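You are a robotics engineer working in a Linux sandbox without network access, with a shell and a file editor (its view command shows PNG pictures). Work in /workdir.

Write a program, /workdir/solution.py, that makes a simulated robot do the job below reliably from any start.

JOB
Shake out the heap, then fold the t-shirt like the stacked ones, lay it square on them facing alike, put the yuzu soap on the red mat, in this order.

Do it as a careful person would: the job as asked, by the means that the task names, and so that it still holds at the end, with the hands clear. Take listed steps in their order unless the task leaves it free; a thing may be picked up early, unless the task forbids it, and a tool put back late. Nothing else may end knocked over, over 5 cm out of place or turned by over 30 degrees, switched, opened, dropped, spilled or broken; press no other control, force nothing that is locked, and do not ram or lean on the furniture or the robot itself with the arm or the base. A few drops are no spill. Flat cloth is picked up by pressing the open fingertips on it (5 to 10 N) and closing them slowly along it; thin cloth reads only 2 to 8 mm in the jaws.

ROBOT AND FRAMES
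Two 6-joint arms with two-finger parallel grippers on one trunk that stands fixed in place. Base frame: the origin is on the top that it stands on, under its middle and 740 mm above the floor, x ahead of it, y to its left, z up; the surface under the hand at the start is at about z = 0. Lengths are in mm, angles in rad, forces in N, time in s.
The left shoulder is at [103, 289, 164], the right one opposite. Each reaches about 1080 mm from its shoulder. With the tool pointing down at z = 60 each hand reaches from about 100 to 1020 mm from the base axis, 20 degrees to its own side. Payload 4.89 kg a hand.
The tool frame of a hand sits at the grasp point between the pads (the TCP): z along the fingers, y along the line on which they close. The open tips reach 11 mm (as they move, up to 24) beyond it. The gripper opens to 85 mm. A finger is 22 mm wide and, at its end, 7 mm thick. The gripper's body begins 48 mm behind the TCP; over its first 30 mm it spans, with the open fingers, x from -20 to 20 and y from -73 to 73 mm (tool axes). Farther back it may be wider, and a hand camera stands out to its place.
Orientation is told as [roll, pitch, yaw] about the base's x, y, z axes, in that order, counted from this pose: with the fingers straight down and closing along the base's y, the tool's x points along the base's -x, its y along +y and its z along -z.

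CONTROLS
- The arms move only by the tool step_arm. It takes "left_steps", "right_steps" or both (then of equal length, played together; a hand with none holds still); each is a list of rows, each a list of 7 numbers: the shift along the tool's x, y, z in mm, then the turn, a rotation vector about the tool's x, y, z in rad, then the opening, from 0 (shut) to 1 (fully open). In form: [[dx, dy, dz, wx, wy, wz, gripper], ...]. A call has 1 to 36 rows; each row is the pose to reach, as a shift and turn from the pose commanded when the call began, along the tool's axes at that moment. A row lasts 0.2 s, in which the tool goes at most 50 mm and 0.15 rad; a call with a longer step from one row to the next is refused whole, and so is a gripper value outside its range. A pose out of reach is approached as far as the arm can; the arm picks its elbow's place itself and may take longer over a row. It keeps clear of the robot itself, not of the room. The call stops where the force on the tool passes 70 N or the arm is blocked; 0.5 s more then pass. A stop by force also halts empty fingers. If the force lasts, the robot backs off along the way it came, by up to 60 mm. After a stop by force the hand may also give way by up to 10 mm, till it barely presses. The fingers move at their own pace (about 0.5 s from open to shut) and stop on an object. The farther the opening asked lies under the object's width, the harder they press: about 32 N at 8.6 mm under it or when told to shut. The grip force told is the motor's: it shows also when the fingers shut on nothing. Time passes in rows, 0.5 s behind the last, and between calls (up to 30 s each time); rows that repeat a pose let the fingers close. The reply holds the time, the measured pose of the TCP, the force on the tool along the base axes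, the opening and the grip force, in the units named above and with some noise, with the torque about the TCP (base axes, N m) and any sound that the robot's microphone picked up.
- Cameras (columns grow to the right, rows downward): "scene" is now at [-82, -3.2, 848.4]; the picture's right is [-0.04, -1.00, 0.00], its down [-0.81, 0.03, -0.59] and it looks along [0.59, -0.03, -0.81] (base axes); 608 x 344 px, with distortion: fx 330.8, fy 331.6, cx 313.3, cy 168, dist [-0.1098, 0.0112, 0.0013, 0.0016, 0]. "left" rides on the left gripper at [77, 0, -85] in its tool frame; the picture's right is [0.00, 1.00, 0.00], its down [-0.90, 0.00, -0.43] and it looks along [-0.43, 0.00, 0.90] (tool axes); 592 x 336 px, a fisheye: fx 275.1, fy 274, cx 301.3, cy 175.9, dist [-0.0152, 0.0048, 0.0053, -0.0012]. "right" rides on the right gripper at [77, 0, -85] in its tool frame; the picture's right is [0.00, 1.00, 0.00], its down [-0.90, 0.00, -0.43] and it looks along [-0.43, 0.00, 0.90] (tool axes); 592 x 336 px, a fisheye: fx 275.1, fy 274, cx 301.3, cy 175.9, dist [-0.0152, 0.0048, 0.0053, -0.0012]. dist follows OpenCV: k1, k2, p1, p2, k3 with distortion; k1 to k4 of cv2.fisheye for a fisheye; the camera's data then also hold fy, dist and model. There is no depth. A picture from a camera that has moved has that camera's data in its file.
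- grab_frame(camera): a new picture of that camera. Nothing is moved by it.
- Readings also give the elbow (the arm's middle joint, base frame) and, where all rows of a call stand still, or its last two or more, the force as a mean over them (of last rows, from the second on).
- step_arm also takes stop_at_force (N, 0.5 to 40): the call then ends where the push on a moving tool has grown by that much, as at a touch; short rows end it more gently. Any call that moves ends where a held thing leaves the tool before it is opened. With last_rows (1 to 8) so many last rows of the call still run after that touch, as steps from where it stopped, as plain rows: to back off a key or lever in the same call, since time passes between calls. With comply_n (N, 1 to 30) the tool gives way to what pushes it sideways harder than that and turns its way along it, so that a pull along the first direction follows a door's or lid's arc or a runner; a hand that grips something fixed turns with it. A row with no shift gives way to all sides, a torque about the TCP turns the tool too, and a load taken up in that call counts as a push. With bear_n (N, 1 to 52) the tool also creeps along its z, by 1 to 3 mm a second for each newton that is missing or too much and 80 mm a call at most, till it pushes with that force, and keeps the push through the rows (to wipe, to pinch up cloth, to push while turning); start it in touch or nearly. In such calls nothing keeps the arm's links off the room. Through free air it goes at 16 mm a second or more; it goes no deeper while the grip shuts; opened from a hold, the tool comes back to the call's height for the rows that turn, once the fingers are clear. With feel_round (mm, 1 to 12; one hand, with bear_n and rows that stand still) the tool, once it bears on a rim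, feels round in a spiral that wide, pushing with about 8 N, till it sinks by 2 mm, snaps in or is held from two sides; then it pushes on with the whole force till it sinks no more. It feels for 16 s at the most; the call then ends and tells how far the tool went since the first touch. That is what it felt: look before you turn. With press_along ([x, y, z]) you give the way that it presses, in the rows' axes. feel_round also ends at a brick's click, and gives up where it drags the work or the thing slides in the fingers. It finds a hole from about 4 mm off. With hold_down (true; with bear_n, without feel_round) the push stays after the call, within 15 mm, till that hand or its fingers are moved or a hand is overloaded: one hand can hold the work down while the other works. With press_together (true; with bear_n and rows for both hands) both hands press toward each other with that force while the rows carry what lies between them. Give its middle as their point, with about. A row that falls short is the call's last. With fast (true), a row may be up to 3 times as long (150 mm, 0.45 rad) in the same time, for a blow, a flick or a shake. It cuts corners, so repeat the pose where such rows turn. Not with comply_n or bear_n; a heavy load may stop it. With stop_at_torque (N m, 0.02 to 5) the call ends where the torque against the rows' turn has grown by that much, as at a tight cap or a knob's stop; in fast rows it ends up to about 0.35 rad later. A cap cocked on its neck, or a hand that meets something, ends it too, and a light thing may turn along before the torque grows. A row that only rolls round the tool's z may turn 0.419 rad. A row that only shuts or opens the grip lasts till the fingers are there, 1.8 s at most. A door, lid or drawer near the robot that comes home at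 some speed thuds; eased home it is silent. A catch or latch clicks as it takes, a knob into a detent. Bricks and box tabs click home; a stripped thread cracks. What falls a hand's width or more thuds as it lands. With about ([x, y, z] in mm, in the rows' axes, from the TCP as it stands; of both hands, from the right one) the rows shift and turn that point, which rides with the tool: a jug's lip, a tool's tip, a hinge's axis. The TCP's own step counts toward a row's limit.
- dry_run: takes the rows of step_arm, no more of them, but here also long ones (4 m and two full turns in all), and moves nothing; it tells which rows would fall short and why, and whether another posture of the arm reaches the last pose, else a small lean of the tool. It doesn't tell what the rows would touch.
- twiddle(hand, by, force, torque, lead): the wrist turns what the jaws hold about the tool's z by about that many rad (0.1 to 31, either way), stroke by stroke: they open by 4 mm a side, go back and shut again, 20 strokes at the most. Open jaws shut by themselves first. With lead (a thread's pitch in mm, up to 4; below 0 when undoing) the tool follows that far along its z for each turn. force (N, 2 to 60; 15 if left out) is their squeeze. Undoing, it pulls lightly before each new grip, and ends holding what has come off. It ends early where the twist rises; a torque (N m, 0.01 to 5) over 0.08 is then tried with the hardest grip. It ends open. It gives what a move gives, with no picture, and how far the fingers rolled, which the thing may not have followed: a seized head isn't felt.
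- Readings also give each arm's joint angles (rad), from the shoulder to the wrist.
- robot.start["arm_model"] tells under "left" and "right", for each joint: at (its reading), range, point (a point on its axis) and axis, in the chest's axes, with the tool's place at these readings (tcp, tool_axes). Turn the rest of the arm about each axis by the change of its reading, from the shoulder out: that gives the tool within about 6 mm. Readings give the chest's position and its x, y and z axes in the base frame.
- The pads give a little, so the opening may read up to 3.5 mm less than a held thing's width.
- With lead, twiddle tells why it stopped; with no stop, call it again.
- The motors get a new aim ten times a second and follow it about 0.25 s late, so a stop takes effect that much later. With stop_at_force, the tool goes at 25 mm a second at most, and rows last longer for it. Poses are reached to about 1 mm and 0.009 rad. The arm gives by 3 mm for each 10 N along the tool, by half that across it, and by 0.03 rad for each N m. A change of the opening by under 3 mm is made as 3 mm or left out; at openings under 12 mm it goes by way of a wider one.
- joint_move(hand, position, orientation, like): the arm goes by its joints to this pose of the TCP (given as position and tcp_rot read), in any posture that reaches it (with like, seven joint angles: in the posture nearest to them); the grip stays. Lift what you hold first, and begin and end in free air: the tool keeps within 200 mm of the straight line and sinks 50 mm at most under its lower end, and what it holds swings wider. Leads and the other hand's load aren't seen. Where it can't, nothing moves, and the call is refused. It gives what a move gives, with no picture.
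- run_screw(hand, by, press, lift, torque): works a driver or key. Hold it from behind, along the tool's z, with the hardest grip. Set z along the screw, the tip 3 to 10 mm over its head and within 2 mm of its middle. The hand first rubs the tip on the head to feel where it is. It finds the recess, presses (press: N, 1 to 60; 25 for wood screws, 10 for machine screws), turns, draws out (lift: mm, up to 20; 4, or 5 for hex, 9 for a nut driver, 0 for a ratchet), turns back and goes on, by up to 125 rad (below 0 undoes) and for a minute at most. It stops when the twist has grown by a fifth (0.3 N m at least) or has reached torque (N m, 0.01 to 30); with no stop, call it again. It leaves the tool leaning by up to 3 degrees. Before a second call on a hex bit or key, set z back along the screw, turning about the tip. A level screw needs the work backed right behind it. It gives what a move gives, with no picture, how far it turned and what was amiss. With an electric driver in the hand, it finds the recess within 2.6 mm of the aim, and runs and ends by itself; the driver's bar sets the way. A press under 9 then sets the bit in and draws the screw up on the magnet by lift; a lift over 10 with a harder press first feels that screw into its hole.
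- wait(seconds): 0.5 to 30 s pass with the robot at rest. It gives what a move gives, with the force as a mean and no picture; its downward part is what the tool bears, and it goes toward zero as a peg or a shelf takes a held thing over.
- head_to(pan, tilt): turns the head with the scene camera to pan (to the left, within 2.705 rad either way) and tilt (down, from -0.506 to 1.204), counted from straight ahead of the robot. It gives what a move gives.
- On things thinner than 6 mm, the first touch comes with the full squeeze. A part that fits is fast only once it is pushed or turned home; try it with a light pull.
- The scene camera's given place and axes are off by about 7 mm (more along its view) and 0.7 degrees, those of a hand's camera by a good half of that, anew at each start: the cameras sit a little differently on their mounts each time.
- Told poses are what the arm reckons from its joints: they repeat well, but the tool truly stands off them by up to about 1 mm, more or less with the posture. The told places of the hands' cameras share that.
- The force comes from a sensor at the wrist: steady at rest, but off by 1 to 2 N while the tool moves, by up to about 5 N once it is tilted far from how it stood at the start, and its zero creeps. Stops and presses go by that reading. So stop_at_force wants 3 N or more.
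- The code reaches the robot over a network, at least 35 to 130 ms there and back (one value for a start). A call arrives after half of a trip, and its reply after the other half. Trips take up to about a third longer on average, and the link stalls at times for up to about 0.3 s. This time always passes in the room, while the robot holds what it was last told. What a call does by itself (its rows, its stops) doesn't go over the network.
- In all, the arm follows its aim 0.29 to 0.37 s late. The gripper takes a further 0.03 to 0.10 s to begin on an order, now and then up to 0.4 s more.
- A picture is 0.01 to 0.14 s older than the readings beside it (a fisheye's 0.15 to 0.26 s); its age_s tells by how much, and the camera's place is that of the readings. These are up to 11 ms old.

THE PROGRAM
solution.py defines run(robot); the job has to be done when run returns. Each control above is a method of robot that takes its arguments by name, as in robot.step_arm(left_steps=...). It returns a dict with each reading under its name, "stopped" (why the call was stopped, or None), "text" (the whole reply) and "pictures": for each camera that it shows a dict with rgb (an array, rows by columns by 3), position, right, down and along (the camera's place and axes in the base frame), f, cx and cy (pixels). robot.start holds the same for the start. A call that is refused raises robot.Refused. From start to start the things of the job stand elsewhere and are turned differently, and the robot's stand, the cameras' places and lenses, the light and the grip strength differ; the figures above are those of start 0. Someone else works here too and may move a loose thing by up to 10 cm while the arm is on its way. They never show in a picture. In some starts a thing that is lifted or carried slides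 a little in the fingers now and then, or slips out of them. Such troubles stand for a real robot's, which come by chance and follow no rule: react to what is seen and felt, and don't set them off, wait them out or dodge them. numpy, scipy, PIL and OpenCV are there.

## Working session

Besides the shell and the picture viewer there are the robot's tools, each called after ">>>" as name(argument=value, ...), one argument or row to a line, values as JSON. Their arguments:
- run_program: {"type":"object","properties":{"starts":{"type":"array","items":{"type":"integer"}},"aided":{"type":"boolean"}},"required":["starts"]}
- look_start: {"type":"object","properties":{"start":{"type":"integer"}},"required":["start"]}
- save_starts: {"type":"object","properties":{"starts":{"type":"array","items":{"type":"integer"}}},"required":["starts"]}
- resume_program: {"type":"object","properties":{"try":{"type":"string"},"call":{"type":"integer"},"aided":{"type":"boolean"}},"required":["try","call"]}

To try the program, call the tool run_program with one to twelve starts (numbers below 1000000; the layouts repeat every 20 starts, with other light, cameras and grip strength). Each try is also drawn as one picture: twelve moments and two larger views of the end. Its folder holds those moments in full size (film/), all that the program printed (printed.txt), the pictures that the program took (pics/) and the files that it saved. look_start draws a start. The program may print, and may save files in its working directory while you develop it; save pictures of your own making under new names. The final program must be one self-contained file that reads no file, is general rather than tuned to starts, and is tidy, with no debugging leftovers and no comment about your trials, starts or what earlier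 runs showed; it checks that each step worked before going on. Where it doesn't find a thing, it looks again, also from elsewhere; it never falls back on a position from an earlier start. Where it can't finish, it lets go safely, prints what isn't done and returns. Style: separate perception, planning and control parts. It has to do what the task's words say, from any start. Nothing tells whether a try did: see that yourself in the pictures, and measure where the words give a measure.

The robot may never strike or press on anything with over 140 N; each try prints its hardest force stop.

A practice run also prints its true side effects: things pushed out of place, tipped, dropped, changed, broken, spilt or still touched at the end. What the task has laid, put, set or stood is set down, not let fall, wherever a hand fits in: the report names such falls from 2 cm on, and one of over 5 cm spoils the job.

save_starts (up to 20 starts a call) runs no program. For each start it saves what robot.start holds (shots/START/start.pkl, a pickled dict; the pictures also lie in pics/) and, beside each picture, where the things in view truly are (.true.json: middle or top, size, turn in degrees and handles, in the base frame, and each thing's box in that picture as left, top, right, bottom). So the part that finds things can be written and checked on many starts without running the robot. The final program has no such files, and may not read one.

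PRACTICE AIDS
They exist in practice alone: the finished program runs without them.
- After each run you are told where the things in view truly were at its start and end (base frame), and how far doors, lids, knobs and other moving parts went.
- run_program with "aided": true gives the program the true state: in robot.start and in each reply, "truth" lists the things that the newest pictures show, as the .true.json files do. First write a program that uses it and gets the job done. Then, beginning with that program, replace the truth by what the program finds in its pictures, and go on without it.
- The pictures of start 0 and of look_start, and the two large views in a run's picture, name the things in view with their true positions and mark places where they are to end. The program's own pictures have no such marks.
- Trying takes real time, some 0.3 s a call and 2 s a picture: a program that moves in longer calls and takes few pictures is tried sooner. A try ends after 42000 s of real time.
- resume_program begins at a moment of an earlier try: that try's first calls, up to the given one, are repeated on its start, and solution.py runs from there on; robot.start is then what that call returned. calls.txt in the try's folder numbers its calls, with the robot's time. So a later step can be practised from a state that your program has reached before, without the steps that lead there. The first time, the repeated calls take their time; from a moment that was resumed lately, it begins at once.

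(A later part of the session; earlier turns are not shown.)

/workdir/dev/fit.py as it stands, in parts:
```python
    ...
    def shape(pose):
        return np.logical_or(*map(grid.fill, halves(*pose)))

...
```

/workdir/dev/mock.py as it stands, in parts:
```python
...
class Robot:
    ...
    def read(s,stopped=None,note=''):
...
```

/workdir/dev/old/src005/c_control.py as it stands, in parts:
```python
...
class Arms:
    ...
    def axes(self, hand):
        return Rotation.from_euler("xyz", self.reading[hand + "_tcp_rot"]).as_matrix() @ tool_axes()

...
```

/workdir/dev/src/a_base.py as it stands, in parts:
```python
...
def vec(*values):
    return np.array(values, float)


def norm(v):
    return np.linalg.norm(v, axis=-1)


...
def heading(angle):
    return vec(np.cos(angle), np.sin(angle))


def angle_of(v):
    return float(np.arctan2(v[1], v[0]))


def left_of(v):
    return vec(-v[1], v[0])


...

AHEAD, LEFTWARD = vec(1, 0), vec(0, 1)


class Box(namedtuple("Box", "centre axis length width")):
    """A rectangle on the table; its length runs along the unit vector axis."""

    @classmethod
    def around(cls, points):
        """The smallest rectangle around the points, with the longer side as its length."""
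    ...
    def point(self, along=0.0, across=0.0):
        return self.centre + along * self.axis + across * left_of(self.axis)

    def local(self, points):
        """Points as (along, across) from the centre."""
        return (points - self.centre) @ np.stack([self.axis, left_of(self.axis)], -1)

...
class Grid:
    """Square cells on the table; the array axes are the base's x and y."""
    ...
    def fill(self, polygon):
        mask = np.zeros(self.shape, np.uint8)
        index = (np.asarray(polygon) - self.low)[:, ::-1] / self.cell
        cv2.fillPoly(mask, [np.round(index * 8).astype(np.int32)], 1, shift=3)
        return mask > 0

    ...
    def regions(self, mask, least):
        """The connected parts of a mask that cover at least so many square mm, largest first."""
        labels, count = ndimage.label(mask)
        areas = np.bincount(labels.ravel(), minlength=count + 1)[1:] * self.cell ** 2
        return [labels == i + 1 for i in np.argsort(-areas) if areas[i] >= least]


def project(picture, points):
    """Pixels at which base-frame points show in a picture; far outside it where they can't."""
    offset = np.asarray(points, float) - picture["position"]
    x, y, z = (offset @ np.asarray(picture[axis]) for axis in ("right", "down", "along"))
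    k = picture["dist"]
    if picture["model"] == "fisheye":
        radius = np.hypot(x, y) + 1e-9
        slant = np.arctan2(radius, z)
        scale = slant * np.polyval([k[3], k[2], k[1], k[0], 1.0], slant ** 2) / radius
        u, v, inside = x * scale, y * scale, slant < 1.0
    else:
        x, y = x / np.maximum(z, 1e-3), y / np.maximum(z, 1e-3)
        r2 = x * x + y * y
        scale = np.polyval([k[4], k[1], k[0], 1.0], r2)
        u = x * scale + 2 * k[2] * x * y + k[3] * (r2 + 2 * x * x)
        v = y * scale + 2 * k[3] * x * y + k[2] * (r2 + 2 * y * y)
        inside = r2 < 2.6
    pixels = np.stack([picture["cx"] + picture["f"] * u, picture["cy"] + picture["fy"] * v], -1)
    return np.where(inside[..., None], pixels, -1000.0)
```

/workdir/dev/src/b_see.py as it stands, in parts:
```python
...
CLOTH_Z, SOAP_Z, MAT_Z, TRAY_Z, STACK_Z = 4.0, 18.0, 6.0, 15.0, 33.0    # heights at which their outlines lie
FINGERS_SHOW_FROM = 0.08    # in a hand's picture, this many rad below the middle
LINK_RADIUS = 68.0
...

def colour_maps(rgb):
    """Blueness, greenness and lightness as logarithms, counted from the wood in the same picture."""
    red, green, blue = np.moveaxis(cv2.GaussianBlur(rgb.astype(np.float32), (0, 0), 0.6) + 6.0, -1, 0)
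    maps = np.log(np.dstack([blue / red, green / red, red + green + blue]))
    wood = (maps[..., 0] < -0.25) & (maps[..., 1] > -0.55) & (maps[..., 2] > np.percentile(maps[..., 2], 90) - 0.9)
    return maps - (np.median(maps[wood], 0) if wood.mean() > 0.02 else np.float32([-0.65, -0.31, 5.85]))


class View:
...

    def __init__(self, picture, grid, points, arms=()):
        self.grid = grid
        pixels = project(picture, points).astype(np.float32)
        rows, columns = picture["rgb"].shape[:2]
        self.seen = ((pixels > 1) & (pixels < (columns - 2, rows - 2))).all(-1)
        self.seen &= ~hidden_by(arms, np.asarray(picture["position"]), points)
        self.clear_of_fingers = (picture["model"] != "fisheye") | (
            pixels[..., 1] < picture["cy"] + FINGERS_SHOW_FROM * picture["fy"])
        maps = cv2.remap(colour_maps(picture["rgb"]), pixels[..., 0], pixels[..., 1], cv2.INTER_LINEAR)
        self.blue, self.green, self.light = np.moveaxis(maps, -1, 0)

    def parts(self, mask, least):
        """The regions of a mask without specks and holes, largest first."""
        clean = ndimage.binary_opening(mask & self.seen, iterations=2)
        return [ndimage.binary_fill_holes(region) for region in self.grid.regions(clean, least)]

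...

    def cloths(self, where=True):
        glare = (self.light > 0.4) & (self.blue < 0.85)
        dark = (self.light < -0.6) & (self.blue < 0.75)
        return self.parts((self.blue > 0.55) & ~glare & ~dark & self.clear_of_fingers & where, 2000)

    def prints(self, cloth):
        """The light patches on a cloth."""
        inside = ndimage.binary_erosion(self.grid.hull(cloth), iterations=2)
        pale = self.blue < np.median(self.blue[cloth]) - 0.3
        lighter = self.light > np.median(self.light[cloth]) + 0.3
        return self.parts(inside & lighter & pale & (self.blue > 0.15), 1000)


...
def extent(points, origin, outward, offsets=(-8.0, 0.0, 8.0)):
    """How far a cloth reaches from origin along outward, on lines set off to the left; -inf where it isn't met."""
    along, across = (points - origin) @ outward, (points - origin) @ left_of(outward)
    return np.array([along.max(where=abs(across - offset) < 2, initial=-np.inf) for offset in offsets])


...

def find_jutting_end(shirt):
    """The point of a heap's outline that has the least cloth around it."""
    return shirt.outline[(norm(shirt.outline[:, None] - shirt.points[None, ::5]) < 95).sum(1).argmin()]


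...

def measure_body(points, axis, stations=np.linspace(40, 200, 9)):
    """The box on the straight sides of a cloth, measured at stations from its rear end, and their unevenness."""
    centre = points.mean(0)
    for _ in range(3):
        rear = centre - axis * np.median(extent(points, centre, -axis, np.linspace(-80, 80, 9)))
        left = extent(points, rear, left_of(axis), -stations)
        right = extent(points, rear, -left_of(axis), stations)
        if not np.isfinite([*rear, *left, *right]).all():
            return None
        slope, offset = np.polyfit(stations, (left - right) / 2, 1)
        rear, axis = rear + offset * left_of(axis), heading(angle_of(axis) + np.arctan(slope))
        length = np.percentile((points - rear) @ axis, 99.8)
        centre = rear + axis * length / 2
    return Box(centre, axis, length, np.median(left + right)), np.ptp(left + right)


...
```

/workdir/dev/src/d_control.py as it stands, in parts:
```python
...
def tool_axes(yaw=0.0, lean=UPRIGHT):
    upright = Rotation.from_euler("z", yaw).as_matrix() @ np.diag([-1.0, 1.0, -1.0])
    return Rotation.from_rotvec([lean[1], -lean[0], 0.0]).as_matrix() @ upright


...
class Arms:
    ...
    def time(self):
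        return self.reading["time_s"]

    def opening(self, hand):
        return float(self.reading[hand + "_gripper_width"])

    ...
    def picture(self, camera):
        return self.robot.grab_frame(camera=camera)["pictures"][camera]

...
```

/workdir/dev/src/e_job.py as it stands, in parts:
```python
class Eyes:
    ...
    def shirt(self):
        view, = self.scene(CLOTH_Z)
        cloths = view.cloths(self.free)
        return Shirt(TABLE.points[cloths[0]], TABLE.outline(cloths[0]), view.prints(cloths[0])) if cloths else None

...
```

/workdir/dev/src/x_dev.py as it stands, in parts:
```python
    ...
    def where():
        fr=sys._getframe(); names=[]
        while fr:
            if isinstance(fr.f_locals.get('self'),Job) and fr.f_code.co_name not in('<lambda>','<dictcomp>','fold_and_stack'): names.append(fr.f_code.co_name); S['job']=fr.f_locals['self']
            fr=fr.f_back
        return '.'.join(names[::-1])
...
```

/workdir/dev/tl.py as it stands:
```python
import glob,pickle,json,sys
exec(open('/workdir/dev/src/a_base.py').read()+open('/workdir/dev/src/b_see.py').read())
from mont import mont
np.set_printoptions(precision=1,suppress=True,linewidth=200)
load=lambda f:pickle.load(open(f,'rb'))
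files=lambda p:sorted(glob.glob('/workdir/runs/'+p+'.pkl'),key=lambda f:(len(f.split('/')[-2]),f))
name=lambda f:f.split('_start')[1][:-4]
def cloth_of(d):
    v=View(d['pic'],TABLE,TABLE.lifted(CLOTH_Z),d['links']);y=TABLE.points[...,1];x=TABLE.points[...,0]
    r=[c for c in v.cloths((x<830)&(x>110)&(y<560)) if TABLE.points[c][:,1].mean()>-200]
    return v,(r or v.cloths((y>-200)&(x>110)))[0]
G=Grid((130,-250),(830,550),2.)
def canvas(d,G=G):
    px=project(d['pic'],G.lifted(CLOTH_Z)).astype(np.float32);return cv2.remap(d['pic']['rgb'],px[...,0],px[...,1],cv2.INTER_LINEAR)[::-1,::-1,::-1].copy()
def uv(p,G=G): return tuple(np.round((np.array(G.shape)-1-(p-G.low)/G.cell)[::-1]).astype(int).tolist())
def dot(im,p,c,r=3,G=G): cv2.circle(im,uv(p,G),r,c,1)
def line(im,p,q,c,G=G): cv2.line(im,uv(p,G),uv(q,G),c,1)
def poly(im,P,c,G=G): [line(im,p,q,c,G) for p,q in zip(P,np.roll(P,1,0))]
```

View /workdir/dev/a.png

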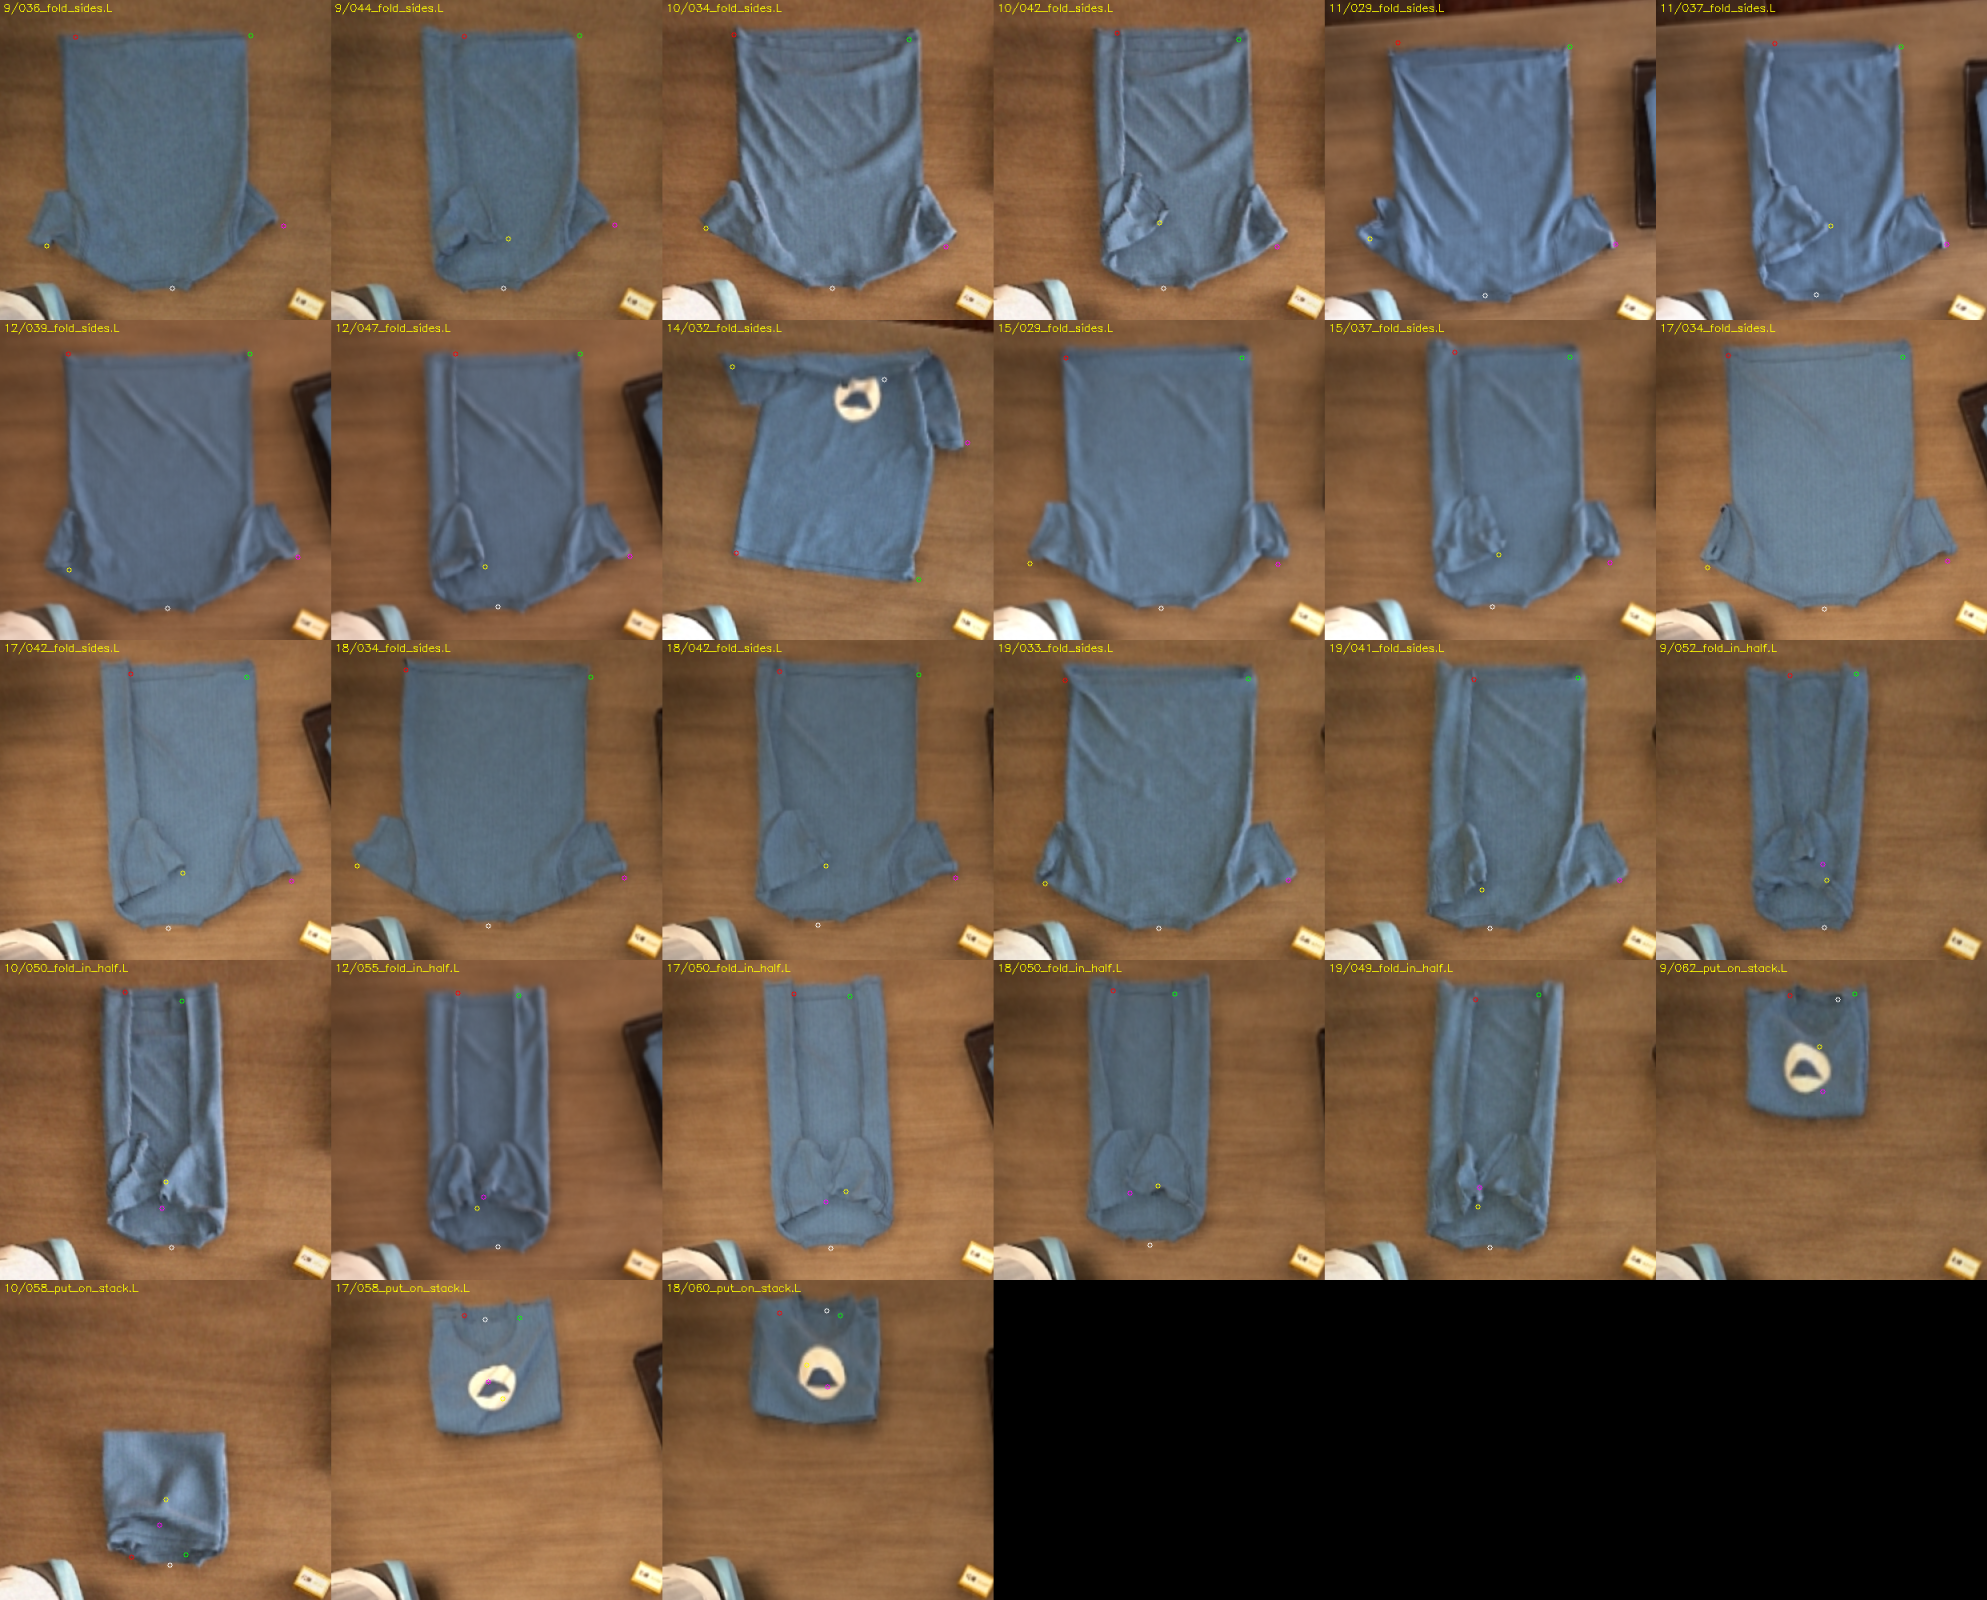

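```bash
cd /workdir/dev; mkdir -p old/src007; cp src/* old/src007/; python3 - <<'P'
import re
def sub(f,a,b):
    t=open('src/'+f+'.py').read(); assert t.count(a)==1,(f,a,t.count(a)); open('src/'+f+'.py','w').write(t.replace(a,b))
def cut(f,a,b,new):
    t=open('src/'+f+'.py').read(); i=t.index(a); j=t.index(b,i); open('src/'+f+'.py','w').write(t[:i]+new+t[j:])

sub('a_base','''def project(picture, points):
    """Pixels at which base-frame points show in a picture; far outside it where they can't."""
    offset = np.asarray(points, float) - picture["position"]
    x, y, z = (offset @ np.asarray(picture[axis]) for axis in ("right", "down", "along"))
''','''def camera_axes(picture):
    return np.array([picture["right"], picture["down"], picture["along"]], float)


def project(picture, points):
    """Pixels at which base-frame points show in a picture; far outside it where they can't."""
    x, y, z = np.moveaxis((np.asarray(points, float) - picture["position"]) @ camera_axes(picture).T, -1, 0)
''')
sub('a_base','''AHEAD, LEFTWARD = vec(1, 0), vec(0, 1)
''','''AHEAD, LEFTWARD = vec(1, 0), vec(0, 1)
FULL_OPENING, FINGER_WIDTH, FINGER_THICKNESS, PAD_LENGTH = 85.0, 22.0, 7.0, 37.0


def tip_reach(opening):
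    """How far the fingertips reach beyond the TCP at this opening."""
    return np.sqrt(57.15 ** 2 - (opening / 2 - 5) ** 2) - 33.0
''')
cut('b_see','FINGERS_SHOW_FROM','def colour_maps','''
SHIRT_LENGTH, SHIRT_WIDTH = 475.0, 345.0
HALF_SHIRT = np.array([(-235, 175), (48, 175), (50, 222), (140, 268), (207, 150), (235, 60)], float)
FLAT_SHIRT = np.vstack([HALF_SHIRT, [(222, 0)], HALF_SHIRT[::-1] * (1, -1)])    # its outline, hem to collar and back
HEM_CORNERS, SLEEVE_TIPS = (0, -1), (3, -4)

Shirt = namedtuple("Shirt", "points outline prints")
Lay = namedtuple("Lay", "match hem sleeves")
Corner = namedtuple("Corner", "place clearance from_crease")
Corner.__doc__ = """A corner of a doubled shirt; its clearance is how far it lies outside the other layer."""


def camera_error(picture, position, axes, opening):
    """How far a hand's camera sits from its told place, along its own axes. It shows in where the pads' edges appear."""
    inner, base = opening / 2 + 1, tip_reach(opening) - PAD_LENGTH
    edges = ([(inner, base + z, 1, 0) for z in range(3, 34, 5)] + [(inner + 6, base + z, -1, 0) for z in range(3, 22, 5)]
             + [(inner + y, base, 0, 1.5) for y in (1.5, 2.5, 3.5, 4.5)])
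    probes = position + np.array([(FINGER_WIDTH / 2, side * (y + onto * dy), z + onto * dz)
                                  for onto in (1, -1) for y, z, dy, dz in edges for side in (1, -1)]) @ axes.T
    errors = (np.array(list(np.ndindex(27, 27, 35))) - (13, 13, 17)) * (0.7, 0.7, 0.9)
    pixels = project(picture, probes - (errors @ camera_axes(picture))[:, None]).astype(np.float32)
    light = np.log(picture["rgb"].sum(-1, dtype=np.float32) + 20)
    on_pad, beside = np.hsplit(cv2.remap(light, pixels[..., 0], pixels[..., 1], cv2.INTER_LINEAR), 2)
    scores = np.clip(on_pad - beside, -0.4, 0.4).mean(1)
    return errors[scores > scores.max() - 0.01].mean(0) if scores.max() > 0.12 else np.zeros(3)


def hidden_by(links, eye, points):
    """Which of the points are hidden from the eye by round links, each given as (start, end, radius)."""
    rays = points[::2, ::2] - eye
    rays /= norm(rays)[..., None]
    hidden = np.zeros(rays.shape[:2], bool)
    for start, end, radius in links:
        for centre in np.linspace(start, end, 2 + int(1.4 * norm(end - start) / radius)) - eye:
            hidden |= rays @ centre > np.sqrt(max(centre @ centre - radius ** 2, 0))
    return np.kron(hidden, np.ones((2, 2), bool))[:points.shape[0], :points.shape[1]]


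''')
sub('b_see','points, arms=()):','points, links=()):')
cut('b_see','        self.seen &= ~hidden_by','        maps = cv2.remap','        self.seen &= ~hidden_by(links, np.asarray(picture["position"]), points)\n')
cut('b_see','    def cloths(','    def prints','''    def cloths(self, where=True, in_shade=False):
        """The blue regions. Shaded cloth looks like the dark tray, so it counts only when that is asked for."""
        glare = (self.light > 0.4) & (self.blue < 0.85)
        blue = self.blue > (0.45 if in_shade else np.where(self.light < -0.6, 0.75, 0.55))
        return self.parts(blue & ~glare & where, 2000)

''')
cut('b_see','def find_jutting_end','def measure_body','''def most_jutting(places, points, radius):
    """Of some places on a cloth's outline, that which has the least cloth around it."""
    return places[(norm(places[:, None] - points[None, ::5]) < radius).sum(1).argmin()]


def fit_lay(shirt, forward):
    """A shirt that hung between the hands and was laid forward lies doubled along its front edge.

    The outline of a flat shirt is doubled in all ways to find the one that covers the same cells.
    """
    offsets, centre = np.linspace(-110, 110, 12), shirt.points.mean(0)
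    slope, reach = np.polyfit(offsets, np.maximum(extent(shirt.points, centre, forward, offsets), 0), 1)
    crease = Box(centre + reach * forward, heading(angle_of(forward) - np.arctan(slope)), 0, 0)
    grid = Grid((-520, -400), (1, 400), 5.0)
    seen = grid.fill(crease.local(shirt.outline))

    def layers(slant, along, across):
        flat = FLAT_SHIRT @ np.stack([heading(slant), left_of(heading(slant))]) + (along, across)
        return flat, flat * (-1, 1)

    def cover(pose):
        return np.logical_or(*map(grid.fill, layers(*pose)))

    def match(pose):
        cells = cover(pose)
        return np.count_nonzero(cells & seen) / max(np.count_nonzero(cells | seen), 1)

    def improve(pose):
        for step in (1, 1, 0.5, 0.5, 0.25):
            pose = max((pose + step * (np.array(way) - 1) * (0.06, 10, 10) for way in np.ndindex(3, 3, 3)), key=match)
        return pose

    middle = crease.local(centre)[1]
    poses = [vec(slant, along, middle - grid.points[cover((slant, along, 0))][:, 1].mean())
             for slant in np.linspace(-np.pi / 2, np.pi / 2, 25) for along in np.arange(-220, 230, 20)
             if along < 130 or abs(slant) < 0.6]
    best = max(map(improve, sorted(poses, key=match)[-6:]), key=match)
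    flat, mirrored = layers(*best)
    corners = [Corner(crease.point(-abs(along), across),
                      -cv2.pointPolygonTest(flat.astype(np.float32), (along, across), True), abs(along))
               for along, across in mirrored]
    return Lay(match(best), [corners[i] for i in HEM_CORNERS], [corners[i] for i in SLEEVE_TIPS])


''')
P
cat > t.py <<'P'
from tl import *
exec(open('src/c_plan.py').read()+open('src/d_control.py').read())
import time
for i in range(20):
    s=pickle.load(open(f'/workdir/shots/{i}/start.pkl','rb'));o=[]
    for h in HANDS:
        ax=Rotation.from_euler('xyz',s[h+'_tcp_rot']).as_matrix()@tool_axes();t=time.time()
        e=camera_error(s['pictures'][h],vec(*s[h+'_position']),ax,s[h+'_gripper_width']);o.append(e)
        fs=files(f'007_start{i}/*pinch_{h}')[:3]
        for f in fs:
            d=load(f);r=d['reading'];ax=Rotation.from_euler('xyz',r[h+'_tcp_rot']).as_matrix()@tool_axes()
            o.append(camera_error(d['pic'],vec(*r[h+'_position']),ax,r[h+'_gripper_width'])-e)
        o.append('|')
    print(i,*o)
print(time.time()-t)
P
python3 t.py
```

```text
0 [-0.9 -0.5  6. ] | [-0.1  0.2  0.1] |
1 [-0.1 -0.1 -1.3] | [-0.8 -1.3  3.8] |
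2 [ 1.9 -4.5  3.9] | [-4.4 -1.8 -1.2] |
3 [-0.6  0.9  3.8] | [-1.3  0.8 -3. ] |
4 [ 2.  -0.8 -1.5] | [-0.7  0.5  3.1] |
5 [ 0.5 -2.1 -2.2] | [ 2.4 -0.8 -3.8] |
6 [ 2.9 -1.4  3.5] | [-0.6  4.3 -1.6] |
7 [ 0.7  2.2 -4.5] | [-2.  -2.6 -3.1] |
8 [-3.   0.   1.6] [ 0.2 -0.1 -0.1] [0.2 0.  0.4] [ 0.2 -0.2  1.1] | [ 1.  -1.9 -5.9] [ 0.1 -0.3  0.6] [ 0.5 -0.5  0.9] [ 0.1 -0.1 -0.1] |
9 [ 4.   0.2 -2.8] [-0.2  0.2  0.8] [0.2 0.1 1.5] [-0.4  0.3  1. ] | [-1.2 -2.9 -3.9] [ 0.4  0.2 -0.2] [0.2 0.1 0.9] [-0.2 -0.5 -0.1] |
10 [-1.7 -4.8  2.4] [ 0.4 -0.   0.6] [ 0.3 -0.4  1.4] [ 1.  -0.1  1.2] | [-0.8  1.9 -3.9] [ 0.1 -0.2 -1. ] [ 0.1 -0.5  1.5] [ 0.2 -0.7  1.3] |
11 [ 2.3 -1.3  4.5] [ 0.  -0.5  2. ] [0.1 0.  2.2] [-0.2 -0.1  2.7] | [-0.4  2.3 -0.2] [-0.2  0.3  0.8] [-0.1 -0.3  1.2] [-0.3 -0.2  2. ] |
12 [ 1.4 -0.8 -0.4] [0.7 0.4 0.6] [ 0.3 -0.2  1.3] [ 0.  -0.4  1. ] | [-0.1 -0.6  0.1] [ 0.4 -0.4  0.1] [ 0.3 -0.5  1.2] [ 0.4 -0.5 -0.7] |
13 [ 1.3  1.2 -9.3] [0.1 0.3 0.8] [0.1 0.2 3. ] [-0.1  0.2  0.6] | [-1.1  3.9  3.7] [ 0.3  0.3 -0.2] [0.2 0.6 0.6] [0.3 0.5 1.6] |
14 [-1.7 -1.6 -0.4] [ 0.  -0.1  0.7] [0.3 0.2 2.2] [ 0.3 -0.   2.4] | [-7.  -0.3 -0.8] [ 0.5 -0.6 -0.1] [ 0.5 -0.2  1.5] [ 0.3 -0.5  0.3] |
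15 [ 1.1 -5.4  5.4] [0.1 0.1 2.1] [ 0.3 -0.2  2.3] [-0.4 -0.2  2.3] | [-4.4  6.1  2.6] [-0.1 -0.3 -0.4] [ 0.1 -0.2  0.6] [ 0.1 -0.3  0.5] |
16 [1.2 4.9 9.3] [-0.3 -0.2  0.9] [-0.5  0.   1.1] [0.  0.7 0.9] | [1.9 6.9 7.4] [ 0.7 -0.2  0.5] [ 0.7 -0.6  0.6] [0.9 0.1 0.3] |
17 [-3.  -1.9  8.5] [ 0.2 -0.1  0.3] [0.2 0.2 1.9] [ 0.4 -0.   0.4] | [ 0.   3.1 -1.8] [ 0.  -0.1  2.4] [ 0.  -0.5  1.1] [-0.1 -0.5  1. ] |
18 [-2.4  3.1  5.1] [0.2 0.  0.8] [0.1 0.1 0.8] [ 0.3 -0.3  1.2] | [-4.2  0.9  7.2] [ 0.2 -0.5  0.1] [0.3 0.1 0.6] [0.7 0.  0.2] |
19 [-0.1 -1.8  2.3] [ 0.1 -0.2  0.7] [ 0.1 -0.1  2.2] [ 0.1 -0.   1.5] | [-2.8 -3.   3.5] [ 0.1 -0.1  1.1] [ 0.1 -0.4  1.8] [0.2 0.3 1.1] |
0.4714345932006836
```

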